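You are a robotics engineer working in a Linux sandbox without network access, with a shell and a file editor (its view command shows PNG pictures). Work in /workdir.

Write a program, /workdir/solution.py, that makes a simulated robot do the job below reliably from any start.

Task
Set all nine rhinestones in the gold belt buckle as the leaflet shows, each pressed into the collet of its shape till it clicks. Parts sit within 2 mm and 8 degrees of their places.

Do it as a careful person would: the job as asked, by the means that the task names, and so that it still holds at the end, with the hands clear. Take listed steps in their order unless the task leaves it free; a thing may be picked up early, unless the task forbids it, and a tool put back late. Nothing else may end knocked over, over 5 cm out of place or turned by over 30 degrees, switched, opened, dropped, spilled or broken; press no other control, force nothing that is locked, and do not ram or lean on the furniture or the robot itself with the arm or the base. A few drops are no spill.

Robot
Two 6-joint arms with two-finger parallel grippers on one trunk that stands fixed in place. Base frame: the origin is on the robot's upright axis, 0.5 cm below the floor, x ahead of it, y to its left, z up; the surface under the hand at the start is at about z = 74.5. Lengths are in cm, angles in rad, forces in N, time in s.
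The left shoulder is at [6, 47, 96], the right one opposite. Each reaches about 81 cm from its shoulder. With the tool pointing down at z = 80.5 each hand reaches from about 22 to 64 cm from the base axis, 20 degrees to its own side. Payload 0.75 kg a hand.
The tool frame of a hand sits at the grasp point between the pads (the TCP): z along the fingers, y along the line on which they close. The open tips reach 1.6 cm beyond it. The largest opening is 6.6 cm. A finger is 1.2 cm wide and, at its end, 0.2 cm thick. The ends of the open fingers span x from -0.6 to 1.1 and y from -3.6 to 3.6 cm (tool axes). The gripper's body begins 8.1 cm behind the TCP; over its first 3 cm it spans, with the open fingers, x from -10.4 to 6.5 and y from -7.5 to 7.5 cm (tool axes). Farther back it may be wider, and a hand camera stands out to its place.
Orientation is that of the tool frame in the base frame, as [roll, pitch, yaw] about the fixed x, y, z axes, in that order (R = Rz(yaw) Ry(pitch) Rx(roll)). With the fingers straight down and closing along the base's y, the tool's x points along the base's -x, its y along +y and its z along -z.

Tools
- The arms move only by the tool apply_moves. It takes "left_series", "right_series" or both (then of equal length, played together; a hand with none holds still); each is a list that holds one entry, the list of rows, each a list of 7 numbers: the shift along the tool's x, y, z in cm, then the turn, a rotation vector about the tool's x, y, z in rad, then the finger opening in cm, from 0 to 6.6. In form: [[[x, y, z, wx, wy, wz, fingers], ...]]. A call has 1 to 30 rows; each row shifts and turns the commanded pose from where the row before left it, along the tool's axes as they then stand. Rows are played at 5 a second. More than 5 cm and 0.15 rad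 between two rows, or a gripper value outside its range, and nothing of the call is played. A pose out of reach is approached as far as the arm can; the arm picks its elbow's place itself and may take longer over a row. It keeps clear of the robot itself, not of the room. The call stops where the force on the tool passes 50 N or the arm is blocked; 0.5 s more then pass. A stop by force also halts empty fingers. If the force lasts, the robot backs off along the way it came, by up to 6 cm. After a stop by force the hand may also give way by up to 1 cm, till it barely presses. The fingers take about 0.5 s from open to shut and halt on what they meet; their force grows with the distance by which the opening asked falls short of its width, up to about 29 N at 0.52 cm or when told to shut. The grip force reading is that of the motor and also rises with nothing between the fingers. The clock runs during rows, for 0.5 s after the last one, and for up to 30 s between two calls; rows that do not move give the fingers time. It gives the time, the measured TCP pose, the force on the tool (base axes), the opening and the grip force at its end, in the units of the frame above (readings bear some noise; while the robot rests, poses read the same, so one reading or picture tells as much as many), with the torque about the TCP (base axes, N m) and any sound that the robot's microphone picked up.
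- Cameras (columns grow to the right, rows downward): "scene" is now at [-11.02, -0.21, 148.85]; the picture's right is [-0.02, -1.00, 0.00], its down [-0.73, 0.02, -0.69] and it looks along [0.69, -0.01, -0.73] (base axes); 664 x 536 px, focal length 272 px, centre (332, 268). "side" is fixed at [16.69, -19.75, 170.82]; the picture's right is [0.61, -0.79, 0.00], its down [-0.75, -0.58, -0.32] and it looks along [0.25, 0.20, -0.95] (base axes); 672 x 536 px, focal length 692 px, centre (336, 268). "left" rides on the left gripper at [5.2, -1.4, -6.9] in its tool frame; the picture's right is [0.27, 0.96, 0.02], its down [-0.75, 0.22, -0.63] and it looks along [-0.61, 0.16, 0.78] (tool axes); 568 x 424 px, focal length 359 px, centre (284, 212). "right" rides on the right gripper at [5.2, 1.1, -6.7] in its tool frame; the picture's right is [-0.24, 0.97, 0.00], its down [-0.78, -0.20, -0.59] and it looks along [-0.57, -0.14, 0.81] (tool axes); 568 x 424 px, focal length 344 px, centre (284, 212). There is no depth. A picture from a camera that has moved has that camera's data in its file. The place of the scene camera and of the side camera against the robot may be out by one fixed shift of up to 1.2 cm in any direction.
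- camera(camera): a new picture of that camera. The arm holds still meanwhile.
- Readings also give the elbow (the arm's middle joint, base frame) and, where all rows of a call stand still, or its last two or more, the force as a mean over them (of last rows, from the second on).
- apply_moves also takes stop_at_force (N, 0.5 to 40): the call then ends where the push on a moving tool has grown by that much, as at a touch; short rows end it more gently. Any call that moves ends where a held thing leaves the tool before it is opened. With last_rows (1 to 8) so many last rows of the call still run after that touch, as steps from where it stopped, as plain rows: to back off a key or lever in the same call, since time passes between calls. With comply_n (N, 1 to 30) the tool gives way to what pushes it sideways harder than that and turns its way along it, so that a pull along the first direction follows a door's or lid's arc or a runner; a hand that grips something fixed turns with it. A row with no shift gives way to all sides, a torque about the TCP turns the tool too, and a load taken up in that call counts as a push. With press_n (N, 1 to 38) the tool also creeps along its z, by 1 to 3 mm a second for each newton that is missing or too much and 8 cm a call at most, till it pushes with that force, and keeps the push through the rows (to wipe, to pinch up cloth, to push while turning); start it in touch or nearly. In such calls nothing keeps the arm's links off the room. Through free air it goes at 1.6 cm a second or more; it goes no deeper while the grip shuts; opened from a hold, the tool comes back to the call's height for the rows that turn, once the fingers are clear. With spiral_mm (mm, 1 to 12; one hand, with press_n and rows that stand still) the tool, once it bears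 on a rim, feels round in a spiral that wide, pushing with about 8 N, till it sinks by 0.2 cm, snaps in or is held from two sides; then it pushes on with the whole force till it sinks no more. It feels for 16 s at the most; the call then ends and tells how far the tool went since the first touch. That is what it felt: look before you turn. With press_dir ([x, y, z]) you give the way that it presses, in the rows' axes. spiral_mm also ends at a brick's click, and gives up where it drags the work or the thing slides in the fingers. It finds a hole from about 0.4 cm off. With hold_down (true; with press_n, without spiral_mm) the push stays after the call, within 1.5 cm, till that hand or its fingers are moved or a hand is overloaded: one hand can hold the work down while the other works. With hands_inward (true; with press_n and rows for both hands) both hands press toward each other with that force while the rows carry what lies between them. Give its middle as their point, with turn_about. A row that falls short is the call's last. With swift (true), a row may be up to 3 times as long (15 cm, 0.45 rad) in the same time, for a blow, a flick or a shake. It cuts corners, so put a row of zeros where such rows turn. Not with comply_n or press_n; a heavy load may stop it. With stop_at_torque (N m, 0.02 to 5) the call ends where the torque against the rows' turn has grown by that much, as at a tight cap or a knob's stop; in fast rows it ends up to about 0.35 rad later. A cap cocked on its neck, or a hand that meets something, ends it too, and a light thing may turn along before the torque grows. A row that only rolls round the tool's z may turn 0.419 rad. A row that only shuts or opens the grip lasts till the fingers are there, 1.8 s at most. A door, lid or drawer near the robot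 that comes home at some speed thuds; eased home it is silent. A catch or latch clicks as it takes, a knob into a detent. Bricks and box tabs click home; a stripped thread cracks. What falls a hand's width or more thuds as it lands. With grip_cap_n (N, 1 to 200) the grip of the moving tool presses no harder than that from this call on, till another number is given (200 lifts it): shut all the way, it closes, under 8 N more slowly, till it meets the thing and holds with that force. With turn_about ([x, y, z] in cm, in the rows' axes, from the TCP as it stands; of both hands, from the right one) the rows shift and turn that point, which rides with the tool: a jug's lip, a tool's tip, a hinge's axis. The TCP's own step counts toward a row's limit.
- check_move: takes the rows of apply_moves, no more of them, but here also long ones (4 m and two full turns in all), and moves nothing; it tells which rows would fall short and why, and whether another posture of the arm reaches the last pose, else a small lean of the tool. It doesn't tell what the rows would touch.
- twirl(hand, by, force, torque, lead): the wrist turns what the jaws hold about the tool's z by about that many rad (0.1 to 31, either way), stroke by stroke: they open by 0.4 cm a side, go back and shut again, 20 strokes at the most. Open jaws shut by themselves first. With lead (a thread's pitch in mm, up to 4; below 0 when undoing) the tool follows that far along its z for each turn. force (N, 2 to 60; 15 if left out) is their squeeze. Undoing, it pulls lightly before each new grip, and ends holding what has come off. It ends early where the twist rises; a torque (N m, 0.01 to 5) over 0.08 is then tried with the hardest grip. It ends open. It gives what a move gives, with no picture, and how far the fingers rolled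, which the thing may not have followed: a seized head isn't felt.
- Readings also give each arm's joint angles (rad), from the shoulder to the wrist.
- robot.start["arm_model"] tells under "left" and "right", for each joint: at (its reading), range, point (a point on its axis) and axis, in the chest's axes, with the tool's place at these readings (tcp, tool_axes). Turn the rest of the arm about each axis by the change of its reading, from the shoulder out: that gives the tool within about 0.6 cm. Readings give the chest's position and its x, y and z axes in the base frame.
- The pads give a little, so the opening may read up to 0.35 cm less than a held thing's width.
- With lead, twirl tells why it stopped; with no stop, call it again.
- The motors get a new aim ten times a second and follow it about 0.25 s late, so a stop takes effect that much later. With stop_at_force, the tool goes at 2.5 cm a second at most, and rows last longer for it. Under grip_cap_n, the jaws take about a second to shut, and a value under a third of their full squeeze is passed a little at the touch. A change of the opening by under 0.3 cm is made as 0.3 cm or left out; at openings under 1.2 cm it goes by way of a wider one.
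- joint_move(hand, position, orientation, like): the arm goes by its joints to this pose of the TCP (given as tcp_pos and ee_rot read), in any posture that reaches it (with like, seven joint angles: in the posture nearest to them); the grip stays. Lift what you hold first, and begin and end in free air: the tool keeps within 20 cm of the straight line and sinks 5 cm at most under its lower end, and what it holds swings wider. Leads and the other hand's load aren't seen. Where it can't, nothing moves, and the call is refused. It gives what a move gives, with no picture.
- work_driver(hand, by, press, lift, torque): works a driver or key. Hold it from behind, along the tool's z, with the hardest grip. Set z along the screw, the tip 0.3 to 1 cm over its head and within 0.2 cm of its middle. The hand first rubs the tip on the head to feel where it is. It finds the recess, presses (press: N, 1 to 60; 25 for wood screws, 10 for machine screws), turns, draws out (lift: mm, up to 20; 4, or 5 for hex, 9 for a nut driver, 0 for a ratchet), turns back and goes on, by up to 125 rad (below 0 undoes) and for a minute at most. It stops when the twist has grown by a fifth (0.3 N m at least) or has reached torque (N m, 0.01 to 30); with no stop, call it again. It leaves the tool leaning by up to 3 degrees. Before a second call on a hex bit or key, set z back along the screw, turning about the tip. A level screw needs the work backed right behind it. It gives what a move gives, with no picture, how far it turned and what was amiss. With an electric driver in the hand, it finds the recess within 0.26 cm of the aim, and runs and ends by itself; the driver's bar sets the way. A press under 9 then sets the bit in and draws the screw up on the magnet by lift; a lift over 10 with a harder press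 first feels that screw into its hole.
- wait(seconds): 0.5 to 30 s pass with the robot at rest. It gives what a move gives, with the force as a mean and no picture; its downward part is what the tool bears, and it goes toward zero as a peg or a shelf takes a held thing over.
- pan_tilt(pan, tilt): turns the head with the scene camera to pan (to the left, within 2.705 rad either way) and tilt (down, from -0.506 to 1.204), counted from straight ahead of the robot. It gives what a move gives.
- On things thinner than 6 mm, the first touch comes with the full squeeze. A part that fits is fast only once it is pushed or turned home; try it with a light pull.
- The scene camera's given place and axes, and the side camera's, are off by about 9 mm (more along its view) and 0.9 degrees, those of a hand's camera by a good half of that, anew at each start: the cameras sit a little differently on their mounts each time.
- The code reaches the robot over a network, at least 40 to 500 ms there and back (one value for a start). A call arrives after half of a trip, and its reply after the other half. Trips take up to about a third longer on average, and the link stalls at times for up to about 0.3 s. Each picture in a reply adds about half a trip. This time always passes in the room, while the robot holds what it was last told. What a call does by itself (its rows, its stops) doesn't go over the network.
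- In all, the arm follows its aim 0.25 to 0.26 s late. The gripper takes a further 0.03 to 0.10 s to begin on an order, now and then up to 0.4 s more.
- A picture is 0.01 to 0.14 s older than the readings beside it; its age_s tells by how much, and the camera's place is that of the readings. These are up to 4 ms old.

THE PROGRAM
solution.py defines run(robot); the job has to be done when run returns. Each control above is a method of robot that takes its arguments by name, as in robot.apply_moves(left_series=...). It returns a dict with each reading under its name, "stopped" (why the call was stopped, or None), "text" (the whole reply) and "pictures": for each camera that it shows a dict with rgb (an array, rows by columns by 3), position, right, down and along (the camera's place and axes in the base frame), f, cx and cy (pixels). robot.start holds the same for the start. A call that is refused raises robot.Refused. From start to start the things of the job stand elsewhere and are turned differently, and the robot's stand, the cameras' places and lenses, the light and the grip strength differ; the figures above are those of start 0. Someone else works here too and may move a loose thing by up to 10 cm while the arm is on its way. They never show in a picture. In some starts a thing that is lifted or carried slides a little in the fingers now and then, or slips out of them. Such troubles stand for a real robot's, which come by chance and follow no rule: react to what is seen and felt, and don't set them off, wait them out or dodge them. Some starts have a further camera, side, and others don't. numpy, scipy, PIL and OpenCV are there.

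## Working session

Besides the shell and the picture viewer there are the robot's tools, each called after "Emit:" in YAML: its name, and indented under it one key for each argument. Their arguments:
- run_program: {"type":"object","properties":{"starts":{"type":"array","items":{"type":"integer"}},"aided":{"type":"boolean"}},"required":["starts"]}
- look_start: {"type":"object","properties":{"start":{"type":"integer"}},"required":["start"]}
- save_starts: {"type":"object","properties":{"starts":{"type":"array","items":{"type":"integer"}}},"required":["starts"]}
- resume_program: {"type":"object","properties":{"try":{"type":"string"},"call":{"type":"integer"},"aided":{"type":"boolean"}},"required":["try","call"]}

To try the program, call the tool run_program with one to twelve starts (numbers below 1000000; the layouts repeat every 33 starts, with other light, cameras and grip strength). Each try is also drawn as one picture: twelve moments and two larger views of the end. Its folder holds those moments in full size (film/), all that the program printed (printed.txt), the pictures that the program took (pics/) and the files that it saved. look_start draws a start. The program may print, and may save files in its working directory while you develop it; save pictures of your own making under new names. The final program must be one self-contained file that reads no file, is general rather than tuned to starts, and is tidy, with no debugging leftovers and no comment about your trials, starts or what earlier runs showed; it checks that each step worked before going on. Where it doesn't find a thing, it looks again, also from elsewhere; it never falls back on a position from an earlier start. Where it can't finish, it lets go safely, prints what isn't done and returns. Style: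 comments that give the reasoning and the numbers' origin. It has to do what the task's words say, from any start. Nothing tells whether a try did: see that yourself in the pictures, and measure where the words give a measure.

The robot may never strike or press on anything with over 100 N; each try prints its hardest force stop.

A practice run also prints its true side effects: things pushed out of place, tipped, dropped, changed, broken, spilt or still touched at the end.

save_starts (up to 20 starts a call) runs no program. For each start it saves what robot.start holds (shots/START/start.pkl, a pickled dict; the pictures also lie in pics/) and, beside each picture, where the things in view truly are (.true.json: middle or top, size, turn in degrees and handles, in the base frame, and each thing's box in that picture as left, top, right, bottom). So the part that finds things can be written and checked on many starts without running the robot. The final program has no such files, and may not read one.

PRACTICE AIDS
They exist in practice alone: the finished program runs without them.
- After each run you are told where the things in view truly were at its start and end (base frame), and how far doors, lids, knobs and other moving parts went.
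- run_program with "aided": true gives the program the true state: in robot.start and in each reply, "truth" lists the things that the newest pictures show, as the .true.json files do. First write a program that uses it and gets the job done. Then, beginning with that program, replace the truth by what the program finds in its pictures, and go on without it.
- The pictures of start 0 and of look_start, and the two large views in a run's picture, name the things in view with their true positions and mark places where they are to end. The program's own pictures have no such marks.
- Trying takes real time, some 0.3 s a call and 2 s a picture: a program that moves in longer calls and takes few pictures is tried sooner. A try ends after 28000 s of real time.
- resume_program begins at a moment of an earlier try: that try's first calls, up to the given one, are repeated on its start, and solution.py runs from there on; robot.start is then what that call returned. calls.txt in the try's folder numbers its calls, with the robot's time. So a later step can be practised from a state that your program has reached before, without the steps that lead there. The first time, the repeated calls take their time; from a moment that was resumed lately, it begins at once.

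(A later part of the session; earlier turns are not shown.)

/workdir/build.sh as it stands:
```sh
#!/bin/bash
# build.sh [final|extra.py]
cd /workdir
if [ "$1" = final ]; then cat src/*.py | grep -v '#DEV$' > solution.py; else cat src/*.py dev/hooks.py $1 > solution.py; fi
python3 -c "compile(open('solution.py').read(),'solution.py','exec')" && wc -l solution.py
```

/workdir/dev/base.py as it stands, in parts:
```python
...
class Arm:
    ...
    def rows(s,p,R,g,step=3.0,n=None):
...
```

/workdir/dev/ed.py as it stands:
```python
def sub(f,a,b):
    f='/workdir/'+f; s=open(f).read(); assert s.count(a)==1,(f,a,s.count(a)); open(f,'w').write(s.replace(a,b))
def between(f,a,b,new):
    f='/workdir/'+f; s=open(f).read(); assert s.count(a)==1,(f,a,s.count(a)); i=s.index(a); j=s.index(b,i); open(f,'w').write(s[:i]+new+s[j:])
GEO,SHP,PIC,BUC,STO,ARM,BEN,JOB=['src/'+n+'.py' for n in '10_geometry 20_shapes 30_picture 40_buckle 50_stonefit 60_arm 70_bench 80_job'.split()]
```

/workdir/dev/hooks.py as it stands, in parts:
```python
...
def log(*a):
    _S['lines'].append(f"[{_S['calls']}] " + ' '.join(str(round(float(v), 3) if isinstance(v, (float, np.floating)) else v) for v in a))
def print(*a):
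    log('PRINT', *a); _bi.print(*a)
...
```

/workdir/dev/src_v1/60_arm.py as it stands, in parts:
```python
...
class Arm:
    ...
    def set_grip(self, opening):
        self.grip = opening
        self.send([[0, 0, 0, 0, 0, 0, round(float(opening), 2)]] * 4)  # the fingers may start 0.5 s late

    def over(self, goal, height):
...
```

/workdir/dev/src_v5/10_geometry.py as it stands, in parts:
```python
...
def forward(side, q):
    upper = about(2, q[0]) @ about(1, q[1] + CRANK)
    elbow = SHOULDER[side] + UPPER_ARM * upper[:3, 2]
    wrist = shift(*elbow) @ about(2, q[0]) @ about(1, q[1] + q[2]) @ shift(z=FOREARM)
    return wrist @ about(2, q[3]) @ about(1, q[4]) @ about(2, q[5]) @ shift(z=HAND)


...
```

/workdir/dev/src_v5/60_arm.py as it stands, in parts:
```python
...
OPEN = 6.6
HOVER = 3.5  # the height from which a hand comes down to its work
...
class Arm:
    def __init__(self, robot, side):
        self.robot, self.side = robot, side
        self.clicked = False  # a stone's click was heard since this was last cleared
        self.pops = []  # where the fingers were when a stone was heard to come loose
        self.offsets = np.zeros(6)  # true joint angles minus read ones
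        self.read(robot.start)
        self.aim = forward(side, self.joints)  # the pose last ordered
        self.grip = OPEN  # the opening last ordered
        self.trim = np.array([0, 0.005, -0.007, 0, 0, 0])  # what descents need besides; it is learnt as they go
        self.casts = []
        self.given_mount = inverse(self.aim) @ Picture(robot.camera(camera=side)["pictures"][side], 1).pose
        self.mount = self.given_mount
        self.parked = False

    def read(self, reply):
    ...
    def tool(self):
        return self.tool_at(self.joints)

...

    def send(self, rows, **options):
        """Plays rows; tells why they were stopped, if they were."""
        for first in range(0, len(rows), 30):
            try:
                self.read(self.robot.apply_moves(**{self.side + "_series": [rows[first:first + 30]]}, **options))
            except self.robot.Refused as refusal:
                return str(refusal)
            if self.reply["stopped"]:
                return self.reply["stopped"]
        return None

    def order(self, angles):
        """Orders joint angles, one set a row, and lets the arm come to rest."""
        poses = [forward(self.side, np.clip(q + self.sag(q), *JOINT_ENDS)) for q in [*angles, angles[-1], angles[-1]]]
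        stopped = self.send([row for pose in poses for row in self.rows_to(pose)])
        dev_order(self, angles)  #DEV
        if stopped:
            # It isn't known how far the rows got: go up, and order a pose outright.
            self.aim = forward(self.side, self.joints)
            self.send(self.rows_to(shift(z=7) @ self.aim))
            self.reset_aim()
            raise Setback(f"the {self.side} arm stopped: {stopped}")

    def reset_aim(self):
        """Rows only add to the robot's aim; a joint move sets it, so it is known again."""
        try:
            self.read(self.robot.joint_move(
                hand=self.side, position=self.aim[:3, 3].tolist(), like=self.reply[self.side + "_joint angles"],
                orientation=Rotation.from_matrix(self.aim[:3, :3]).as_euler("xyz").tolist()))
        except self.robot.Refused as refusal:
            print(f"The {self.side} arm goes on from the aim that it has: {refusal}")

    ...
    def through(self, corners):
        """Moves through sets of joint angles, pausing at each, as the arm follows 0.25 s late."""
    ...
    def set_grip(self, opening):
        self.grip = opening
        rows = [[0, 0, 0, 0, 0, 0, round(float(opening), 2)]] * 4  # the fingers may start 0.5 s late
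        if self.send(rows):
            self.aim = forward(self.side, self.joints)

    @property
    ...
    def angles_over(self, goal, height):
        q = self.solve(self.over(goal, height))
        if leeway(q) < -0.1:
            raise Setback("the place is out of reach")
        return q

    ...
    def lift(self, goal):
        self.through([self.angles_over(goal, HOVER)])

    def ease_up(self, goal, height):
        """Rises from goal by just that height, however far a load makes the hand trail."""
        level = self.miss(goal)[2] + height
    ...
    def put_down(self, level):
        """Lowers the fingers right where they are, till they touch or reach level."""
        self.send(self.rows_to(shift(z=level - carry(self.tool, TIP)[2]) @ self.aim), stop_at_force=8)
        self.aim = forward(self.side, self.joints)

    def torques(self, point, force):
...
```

View /workdir/dev/m.png

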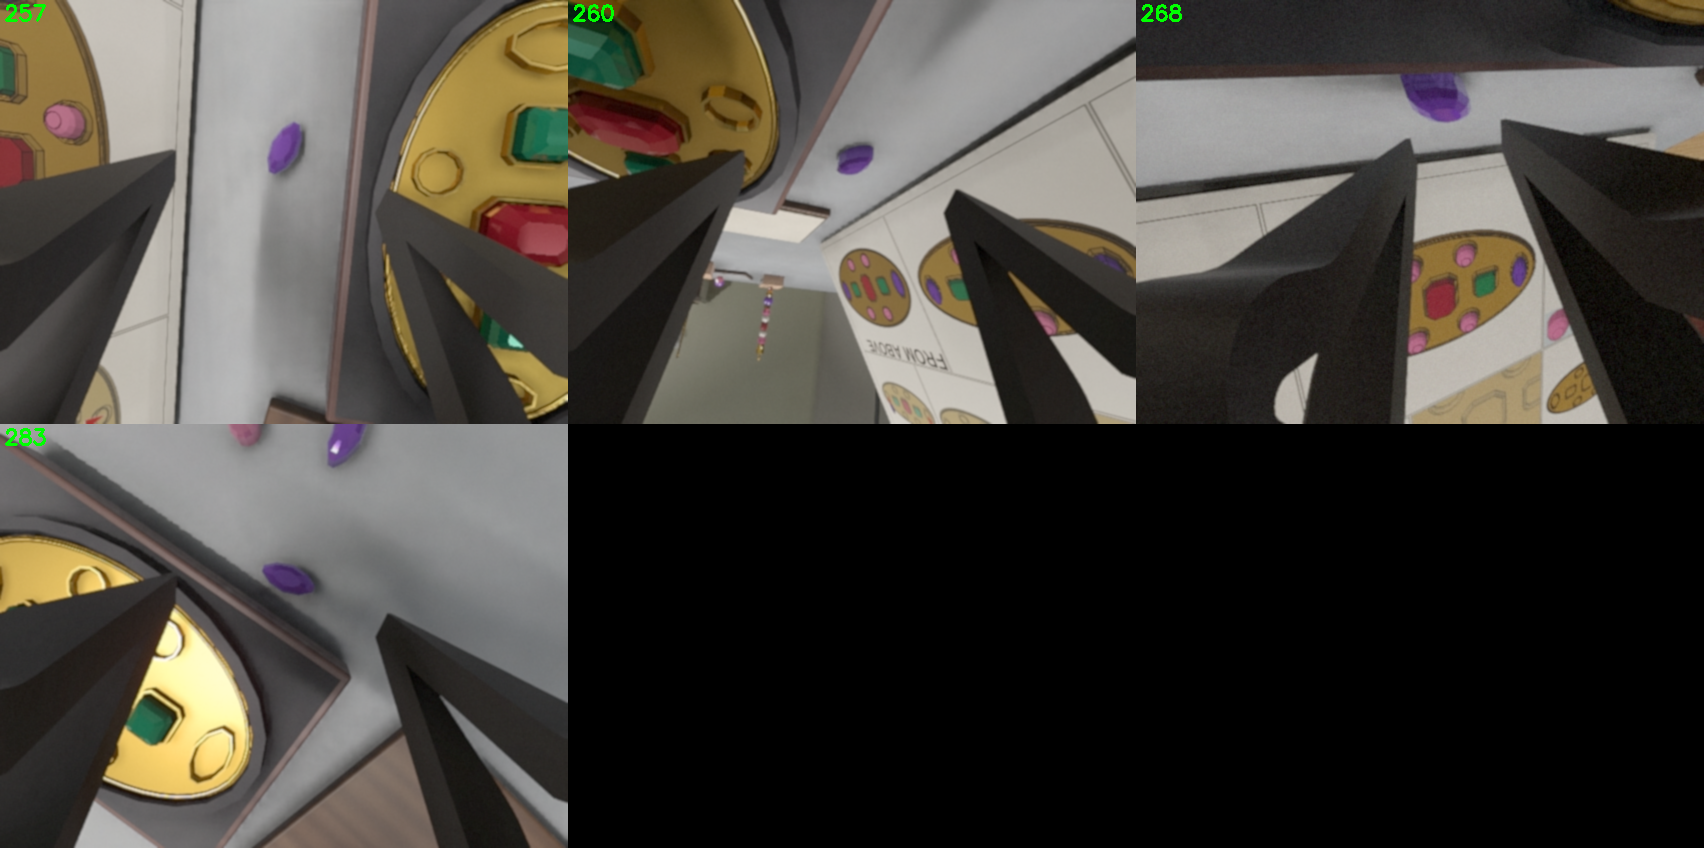

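```bash
cd /workdir && cat > /tmp/e4.py <<'E'
exec(open('dev/ed.py').read())
sub(ARM,'''        self.grip = OPEN  # the opening last ordered
''','''        self.astray = False  # after a stop, the aim is known only to a centimetre or two
        self.grip = OPEN  # the opening last ordered
''')
between(ARM,'''    def send(self, rows, **options):''','''    def order(self, angles):''','''    def send(self, rows, **options):
        """Plays rows; tells why they were stopped, if they were."""
        for first in range(0, len(rows), 30):
            try:
                self.read(self.robot.apply_moves(**{self.side + "_series": [rows[first:first + 30]]}, **options))
                stopped = self.reply["stopped"]
            except self.robot.Refused as refusal:
                stopped = str(refusal)
            if stopped:
                self.aim, self.astray = forward(self.side, self.joints), True
                return stopped
        return None

''')
sub(ARM,'''            # It isn't known how far the rows got: go up, and order a pose outright.
            self.aim = forward(self.side, self.joints)
''','''''')
sub(ARM,'''        """Rows only add to the robot's aim; a joint move sets it, so it is known again."""
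''','''        """Rows only add to the robot's aim; a joint move, in free air, sets it, so it is known again."""
''')
sub(ARM,'''.as_euler("xyz").tolist()))
        except''','''.as_euler("xyz").tolist()))
            self.astray = False
        except''')
sub(ARM,'''        rows = [[0, 0, 0, 0, 0, 0, round(float(opening), 2)]] * 4  # the fingers may start 0.5 s late
        if self.send(rows):
            self.aim = forward(self.side, self.joints)
''','''        self.send([[0, 0, 0, 0, 0, 0, round(float(opening), 2)]] * 4)  # the fingers may start 0.5 s late
''')
sub(ARM,'''        self.through([self.angles_over(goal, HOVER)])
''','''        self.through([self.angles_over(goal, HOVER)])
        if self.astray:
            self.reset_aim()
''')
sub(ARM,''', stop_at_force=8)
        self.aim = forward(self.side, self.joints)
''',''', stop_at_force=8)
''')
E
python3 /tmp/e4.py
cat > dev/x_astray.py <<'E'
# feigns a stop at every third grip order: the aim is thrown off as a real stop does
_sg = Arm.set_grip; _n = [0]
def _set(self, o):
    _sg(self, o); _n[0] += 1
    if _n[0] % 3 == 1:
        self.aim, self.astray = forward(self.side, self.joints), True; log('TEST astray', o)
Arm.set_grip = _set
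_ra = Arm.reset_aim
def _reset(self):
    a = self.tool[:3, 3]; _ra(self); log('TEST reset moved', self.tool[:3, 3] - a, self.opening, self.force)
Arm.reset_aim = _reset
E
./build.sh dev/x_astray.py
```

```text
1846 solution.py
```

Emit:
run_program:
  starts: [68,36,115,106]

```text
start 68: the program ran to its end; ended at 1287 s after 567 calls; force stops 0; side effects: none; picture: runs/029_start68/film.png
truly, at the start (base frame, cm): oblong red rhinestone middle [33.7, 21.4, 74.9], turned 145.0 degrees; square green rhinestone middle [34.8, 7.7, 73.9], turned -116.0 degrees; square green rhinestone middle [50.9, -15.7, 73.9], turned -164.0 degrees; pointed purple rhinestone middle [33.6, -2.9, 73.9], turned 86.0 degrees; pointed purple rhinestone middle [29.6, 12.1, 73.9], turned 128.0 degrees; round pink rhinestone middle [27.3, 2.2, 73.9], turned 28.0 degrees; round pink rhinestone middle [53.1, -3.2, 73.9], turned -72.0 degrees; round pink rhinestone middle [38.1, -21.5, 74.9], turned 85.0 degrees; round pink rhinestone middle [24.1, -3.3, 73.9], turned -168.0 degrees; stone board middle [40.3, 17.3, 73.8], turned -108.0 degrees; stone board middle [30.3, -20.3, 73.8], turned -127.0 degrees; gold belt buckle middle [43.3, 0.2, 76.1], turned -102.0 degrees; faceted pink bead middle [31.9, -36.3, 75.0], turned -72.0 degrees; red barrel bead middle [41.1, -33.4, 75.2], turned -72.0 degrees; gold spacer bead middle [36.5, -34.9, 74.7], turned -72.0 degrees
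truly, at the end (base frame, cm): oblong red rhinestone middle [43.2, 0.2, 76.6], turned 78.0 degrees; square green rhinestone middle [44.0, 3.8, 76.6], turned -102.0 degrees; square green rhinestone middle [42.5, -3.3, 76.6], turned 168.0 degrees; pointed purple rhinestone middle [44.6, 6.8, 76.6], turned 78.0 degrees; pointed purple rhinestone middle [41.8, -6.4, 76.6], turned -103.0 degrees; round pink rhinestone middle [40.4, 2.9, 76.6], turned -131.0 degrees; round pink rhinestone middle [39.5, -1.1, 76.6], turned -102.0 degrees; round pink rhinestone middle [46.0, -2.5, 76.6], turned -132.0 degrees; round pink rhinestone middle [46.9, 1.5, 76.6], turned -73.0 degrees; round cream bead middle [33.5, -41.1, 74.9], turned -72.0 degrees; bare gold stem middle [29.0, -56.1, 82.8], turned -102.0 degrees; faceted pink bead middle [31.9, -36.3, 75.0], turned -72.0 degrees; gold spacer bead middle [38.1, -39.6, 74.7], turned -72.0 degrees; gold spacer bead middle [36.5, -34.9, 74.7], turned -72.0 degrees; bead board middle [37.3, -37.2, 73.8], turned -72.0 degrees; faceted blue bead middle [42.6, -38.2, 75.0], turned -72.0 degrees

start 36: the program ran to its end; ended at 1374 s after 596 calls; force stops 0; side effects: none; picture: runs/029_start36/film.png
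truly, at the start (base frame, cm): oblong red rhinestone middle [39.9, 11.7, 73.8], turned -74.0 degrees; square green rhinestone middle [62.7, -21.3, 73.8], turned -163.0 degrees; square green rhinestone middle [37.5, -6.1, 73.8], turned -159.0 degrees; pointed purple rhinestone middle [60.1, 0.5, 73.8], turned -18.0 degrees; pointed purple rhinestone middle [41.5, 6.2, 73.8], turned 17.0 degrees; round pink rhinestone middle [37.4, 0.2, 73.8], turned 1.0 degrees; round pink rhinestone middle [53.5, -12.9, 74.9], turned -164.0 degrees; round pink rhinestone middle [44.7, -26.2, 73.8], turned -158.0 degrees; round pink rhinestone middle [31.2, -5.6, 73.8], turned -30.0 degrees; gold belt buckle middle [50.3, 2.1, 75.9], turned -84.0 degrees; stone board middle [55.0, -15.0, 73.7], turned -84.0 degrees; stone board middle [50.7, 19.9, 73.7], turned -95.0 degrees; faceted pink bead middle [43.8, -38.7, 74.9], turned -130.0 degrees; round cream bead middle [40.5, -42.5, 74.8], turned -130.0 degrees; gold spacer bead middle [47.5, -41.8, 74.6], turned -130.0 degrees; bead board middle [45.9, -43.7, 73.7], turned -130.0 degrees
truly, at the end (base frame, cm): oblong red rhinestone middle [50.4, 2.2, 76.5], turned -84.0 degrees; square green rhinestone middle [50.0, 5.7, 76.5], turned -174.0 degrees; square green rhinestone middle [50.7, -1.4, 76.5], turned -84.0 degrees; pointed purple rhinestone middle [51.0, -4.4, 76.5], turned -85.0 degrees; pointed purple rhinestone middle [49.7, 8.8, 76.5], turned -84.0 degrees; round pink rhinestone middle [46.9, 3.9, 76.5], turned 36.0 degrees; round pink rhinestone middle [47.3, -0.2, 76.5], turned -56.0 degrees; round pink rhinestone middle [53.8, 0.5, 76.5], turned -177.0 degrees; round pink rhinestone middle [53.4, 4.5, 76.5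], turned 33.0 degrees; round cream bead middle [40.5, -42.5, 74.8], turned -130.0 degrees; faceted pink bead middle [43.8, -38.7, 74.9], turned -130.0 degrees; gold spacer bead middle [44.2, -45.6, 74.6], turned -130.0 degrees; gold spacer bead middle [47.5, -41.8, 74.6], turned -130.0 degrees; bead board middle [45.9, -43.7, 73.7], turned -130.0 degrees; faceted blue bead middle [47.9, -48.7, 74.9], turned -130.0 degrees; red barrel bead middle [51.2, -44.9, 75.2], turned -130.0 degrees

start 115: the program ran to its end; ended at 1570 s after 677 calls; force stops 0; side effects: none; picture: runs/029_start115/film.png
truly, at the start (base frame, cm): oblong red rhinestone middle [36.0, 4.0, 74.3], turned -167.0 degrees; square green rhinestone middle [39.7, -9.9, 74.3], turned -71.0 degrees; square green rhinestone middle [41.7, -2.0, 74.3], turned -125.0 degrees; pointed purple rhinestone middle [55.9, 14.3, 74.3], turned -53.0 degrees; pointed purple rhinestone middle [34.5, -11.8, 74.3], turned 101.0 degrees; round pink rhinestone middle [58.3, -0.6, 74.3], turned 129.0 degrees; round pink rhinestone middle [37.2, -2.6, 74.3], turned 34.0 degrees; round pink rhinestone middle [55.2, -13.9, 75.3], turned -139.0 degrees; round pink rhinestone middle [36.4, -6.7, 74.3], turned 116.0 degrees; stone board middle [51.5, -14.7, 74.1], turned -86.0 degrees; faceted pink bead middle [44.5, -36.2, 75.4], turned -116.0 degrees; round cream bead middle [42.3, -40.9, 75.3], turned -116.0 degrees; gold spacer bead middle [49.0, -38.4, 75.1], turned -116.0 degrees; bead board middle [47.9, -40.7, 74.1], turned -116.0 degrees; gold belt buckle middle [49.2, 3.7, 76.5], turned -81.0 degrees; gold spacer bead middle [46.8, -43.1, 75.1], turned -116.0 degrees
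truly, at the end (base frame, cm): oblong red rhinestone middle [49.2, 3.8, 77.0], turned 99.0 degrees; square green rhinestone middle [49.9, 0.2, 77.0], turned 8.0 degrees; square green rhinestone middle [48.6, 7.4, 77.0], turned -80.0 degrees; pointed purple rhinestone middle [48.1, 10.5, 77.0], turned -80.0 degrees; pointed purple rhinestone middle [50.4, -2.9, 77.0], turned -80.0 degrees; round pink rhinestone middle [45.6, 5.3, 77.0], turned 101.0 degrees; round pink rhinestone middle [46.3, 1.2, 77.0], turned 9.0 degrees; round pink rhinestone middle [52.9, 2.3, 77.0], turned -51.0 degrees; round pink rhinestone middle [52.2, 6.4, 77.0], turned 157.0 degrees; round cream bead middle [42.3, -40.9, 75.3], turned -116.0 degrees; faceted pink bead middle [44.5, -36.2, 75.4], turned -116.0 degrees; bead board middle [47.9, -40.7, 74.1], turned -116.0 degrees; faceted blue bead middle [51.3, -45.2, 75.4], turned -116.0 degrees; red barrel bead middle [53.5, -40.5, 75.7], turned -116.0 degrees; stone board middle [46.2, 23.5, 74.1], turned -35.0 degrees; bare gold stem middle [56.6, -53.8, 82.5], turned -81.0 degrees
Setback: the left hand met something on its way down

start 106: the program ran to its end; ended at 1256 s after 540 calls; force stops 0; side effects: none; picture: runs/029_start106/film.png
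truly, at the start (base frame, cm): oblong red rhinestone middle [47.1, 38.5, 74.4], turned -120.0 degrees; square green rhinestone middle [35.7, 0.1, 74.4], turned 59.0 degrees; square green rhinestone middle [47.3, -7.3, 75.3], turned -62.0 degrees; pointed purple rhinestone middle [52.3, -14.3, 74.4], turned 146.0 degrees; pointed purple rhinestone middle [40.8, -6.6, 75.3], turned -85.0 degrees; round pink rhinestone middle [27.2, 13.9, 74.4], turned 25.0 degrees; round pink rhinestone middle [44.4, 27.5, 74.4], turned 3.0 degrees; round pink rhinestone middle [30.0, 23.3, 75.3], turned -159.0 degrees; round pink rhinestone middle [33.5, -17.8, 74.4], turned 114.0 degrees; stone board middle [46.7, -8.0, 74.2], turned 100.0 degrees; gold belt buckle middle [43.7, 11.4, 76.5], turned -79.0 degrees; stone board middle [33.5, 27.4, 74.2], turned 106.0 degrees; red barrel bead middle [44.8, -27.3, 75.8], turned -51.0 degrees; gold spacer bead middle [40.9, -30.5, 75.2], turned -51.0 degrees; faceted pink bead middle [37.1, -33.7, 75.6], turned -51.0 degrees; bead board middle [42.6, -32.5, 74.3], turned -51.0 degrees
truly, at the end (base frame, cm): oblong red rhinestone middle [43.7, 11.4, 77.0], turned -78.0 degrees; square green rhinestone middle [43.0, 14.9, 77.0], turned 12.0 degrees; square green rhinestone middle [44.4, 8.0, 77.0], turned 12.0 degrees; pointed purple rhinestone middle [42.4, 17.9, 77.0], turned 102.0 degrees; pointed purple rhinestone middle [45.0, 5.0, 77.0], turned -78.0 degrees; round pink rhinestone middle [46.5, 14.1, 77.0], turned -139.0 degrees; round pink rhinestone middle [40.1, 12.7, 77.0], turned -48.0 degrees; round pink rhinestone middle [40.9, 8.8, 77.0], turned -139.0 degrees; round pink rhinestone middle [47.3, 10.1, 77.0], turned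 -108.0 degrees; faceted pink bead middle [37.1, -33.7, 75.6], turned -51.0 degrees; round cream bead middle [40.4, -37.7, 75.4], turned -51.0 degrees; gold spacer bead middle [40.9, -30.5, 75.2], turned -51.0 degrees; stone board middle [33.5, 27.4, 74.2], turned 106.0 degrees; bead board middle [42.6, -32.5, 74.3], turned -51.0 degrees; bare gold stem middle [52.6, -45.9, 82.2], turned -79.0 degrees; red barrel bead middle [44.8, -27.3, 75.8], turned -51.0 degrees
Setback: the pointed purple stone isn't where it was
```

```bash
cd /workdir && grep -h "TEST reset" runs/029_*/log.txt | awk '{print}' | python3 -c "
import sys,re,numpy as np
a=np.array([[float(x) for x in re.findall(r'moved \[([^\]]*)\]',l)[0].split()] for l in sys.stdin]); print(len(a),np.abs(a).max(0),a.mean(0))"; grep -E "==|PRINT|CLICK" runs/029_start115/log.txt | cut -c1-110 | sed -n '14,50p'
```

```text
97 [0.612 0.664 0.895] [-0.12341237 -0.0332268  -0.13842268]
[310] == advance pointed purple [36.572  3.727 74.351] t 741.1
[333] == advance pointed purple [48.64  10.635 77.321] t 794.8
[358] CLICK pointed purple (-6.5625, 0)
[359] == advance pointed purple [ 35.18  -11.613  74.683] t 845.9
[388] == advance pointed purple [50.809 -2.724 77.323] t 914.3
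[415] CLICK pointed purple (6.5625, 0)
[420] == advance round pink [58.663 -0.404 74.683] t 976.7
[440] == advance round pink [36.508  3.772 74.591] t 1032.3
[463] == advance round pink [45.985  5.517 77.358] t 1086.3
[485] CLICK round pink (-1.997, -3.233)
[486] == advance round pink [37.521 -2.298 74.683] t 1128.5
[532] == advance round pink [46.681  1.439 77.353] t 1240.8
[559] CLICK round pink (1.997, -3.233)
[560] == advance round pink [36.939 -6.32  74.683] t 1299.2
[591] == advance round pink [52.635  6.531 77.288] t 1376.7
[617] CLICK round pink (-1.997, 3.233)
[618] == advance round pink [ 56.347 -13.985  74.683] t 1428.9
[646] == advance round pink [53.374  2.485 77.484] t 1505.0
[669] CLICK round pink (1.997, 3.233)
```

```bash
cd /workdir && grep -B22 -A26 "met something" runs/029_start115/log.txt | grep -vE "fit_buckle|lying|TEXT" | cut -c1-230
```

```text
[134]   settle 1 [ 0.168 -0.034  0.011] [  2.   6. -10.   6.  -0.  -3.] 0.7
[135]   settle 2 [-0.127 -0.023  0.053] [ 1. -2.  6.  7. -8. -6.] 0.39
[136]   settle 3 [-0.071  0.073  0.041] [ 2.  3. -4.  6. -2. -4.] 0.7
[137]   settle 4 [-0.025 -0.025  0.01 ] [  2.   7. -10.   6.   1.  -4.] 0.72
[138]   touch [-0.034  0.058 -0.1  ] 0.66
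[139]   press 5 [-0.93  0.23  6.91] [-0.046  0.1   -0.123]
[140]   press 8 [-0.12  0.1   7.6 ] [-0.055  0.106 -0.123]
[141]   press 11 [-0.82  0.09 12.3 ] [-0.025  0.11  -0.163]
[142]   press 14 [-1.51  1.16 17.51] [-0.009  0.113 -0.164]
[143]   press 17 [-0.76 -0.62 19.48] [ 0.004  0.113 -0.174]
[144]   press 20 [-1.79  1.4  22.49] [-0.016  0.143 -0.184]
[145]   press 23 [-0.84  0.34 24.04] [-0.029  0.156 -0.255]
[146] CLICK oblong red (0, 0)
[149] inspect [-0.057 -0.042  0.023  0.003  0.003  0.002]
[149]   shows oblong red (0, 0) 0 20
[149] == advance square green [42.133 -1.889 74.683] t 370.9
[154] measure square green [42.22 -1.86 74.36] tilt 0.0 misfit 0.279
[154] direct 2.891 left (-3.519, 0) lean 36.0
[156]   settle 0 [ 0.363 -0.014  0.571] [  2.   7. -10.   6.   1.  -4.] 11.69
[157] PRINT Setback: the left hand met something on its way down
[157] == advance square green [40.348 -9.79  74.683] t 392.7
[160] TEST reset moved [-0.18  -0.011  0.07 ] 2.69 [2.3 0.8 1.7]
[162] noted round pink [37.131 -6.669 74.683] 1.319
[164] measure square green [40.31 -9.78 74.45] tilt 0.0 misfit 0.399
[164] direct 0.632 right (3.519, 0) lean 24.0
[166]   settle 0 [ 0.123  0.09  -0.04 ] [ 0.  5. -7.  0.  0.  0.] 1.13
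[167]   settle 1 [ 0.067 -0.051 -0.01 ] [ 0.  3. -3.  2.  3. -4.] 1.24
[168] before square green [40.27 -9.78 74.45] tilt 0.0 misfit 0.671
[169]   settle 0 [ 0.145 -0.129  0.032] [ 0.  3. -3.  2.  3. -4.] 0.89
[170]   settle 1 [-0.09   0.002  0.072] [ 3.  2. -1.  3. -0. -2.] 1.44
[171] gripped 1.66 1.762 0.994 [-0.067  0.009  0.082] [-0.99 -1.86  0.95] [ 0.973  0.993  1.054 -0.374  1.396 -0.8  ]
[174]   settle 0 [-0.058 -0.147 -0.056] [ 0.  3. -3.  2.  3. -4.] 0.83
[175]   settle 1 [ 0.015 -0.118  0.127] [ 1.  0.  3. -1. -9.  2.] 0.79
[176]   settle 2 [-0.008  0.028  0.039] [ 2.  7. -8. -0. -5.  0.] 0.9
[177] held square green [50.32  0.39 78.44] tilt 0.6 misfit 0.745
[177]   moved in hand [ 0.009  0.03   0.009  0.01   0.    -0.003]
[177]   refit [ 0.011  0.03  -0.022  0.    -0.003 -0.002]
[178]   settle 0 [-0.037  0.076 -0.091] [ 2.  7. -8. -0. -5.  0.] 0.85
[179]   settle 1 [0.011 0.085 0.059] [ 2.  5. -6. -0. -5.  1.] 1.06
[180]   settle 2 [-0.084  0.002 -0.071] [ 1.  4. -1. -1. -8.  4.] 1.06
[181]   settle 3 [ 0.05  -0.131 -0.077] [ 0.  5. -5.  1. -6.  1.] 0.76
[182]   settle 4 [ 0.026  0.036 -0.038] [  3.  11. -20.   1.   7.  -0.] 0.61
[183]   touch [0.123 0.124 0.232] 2.19
[184]   settle 0 [-0.058  0.092  0.179] [  3.  11. -20.   1.   7.  -0.] 1.23
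```

```bash
cd /workdir && ./build.sh final && cp solution.py dev/final_b.py && awk 'length>120{print FILENAME": "FNR}' solution.py; grep -nE "log\(|dev_|_S\[|DEV|open\(|truth" solution.py; python3 - <<'E'
import ast,builtins,re
src=open('/workdir/solution.py').read(); t=ast.parse(src)
names={n.name for n in ast.walk(t) if isinstance(n,(ast.FunctionDef,ast.ClassDef))}|{x.id for n in t.body if isinstance(n,ast.Assign) for g in n.targets for x in ast.walk(g) if isinstance(x,ast.Name)}
print('unused',[n for n in names if len(re.findall(r'\b'+n+r'\b',src))<2])
stored={n.id for n in ast.walk(t) if isinstance(n,ast.Name) and isinstance(n.ctx,ast.Store)}|{a.arg for a in ast.walk(t) if isinstance(a,ast.arg)}|names|{(a.asname or a.name) for a in ast.walk(t) if isinstance(a,ast.alias)}|{h.name for h in ast.walk(t) if isinstance(h,ast.ExceptHandler)}
print('undefined',{n.id for n in ast.walk(t) if isinstance(n,ast.Name)}-stored-set(dir(builtins)))
E
```

```text
1733 solution.py
338:        score = 0.3 + (inside - around) / (inside + around + 1) - 2 * np.abs(np.log(size / BUCKLE)).max()
354:    light = np.log(picture.rgb[..., :2].mean(2) + 20)
unused []
undefined set()
```

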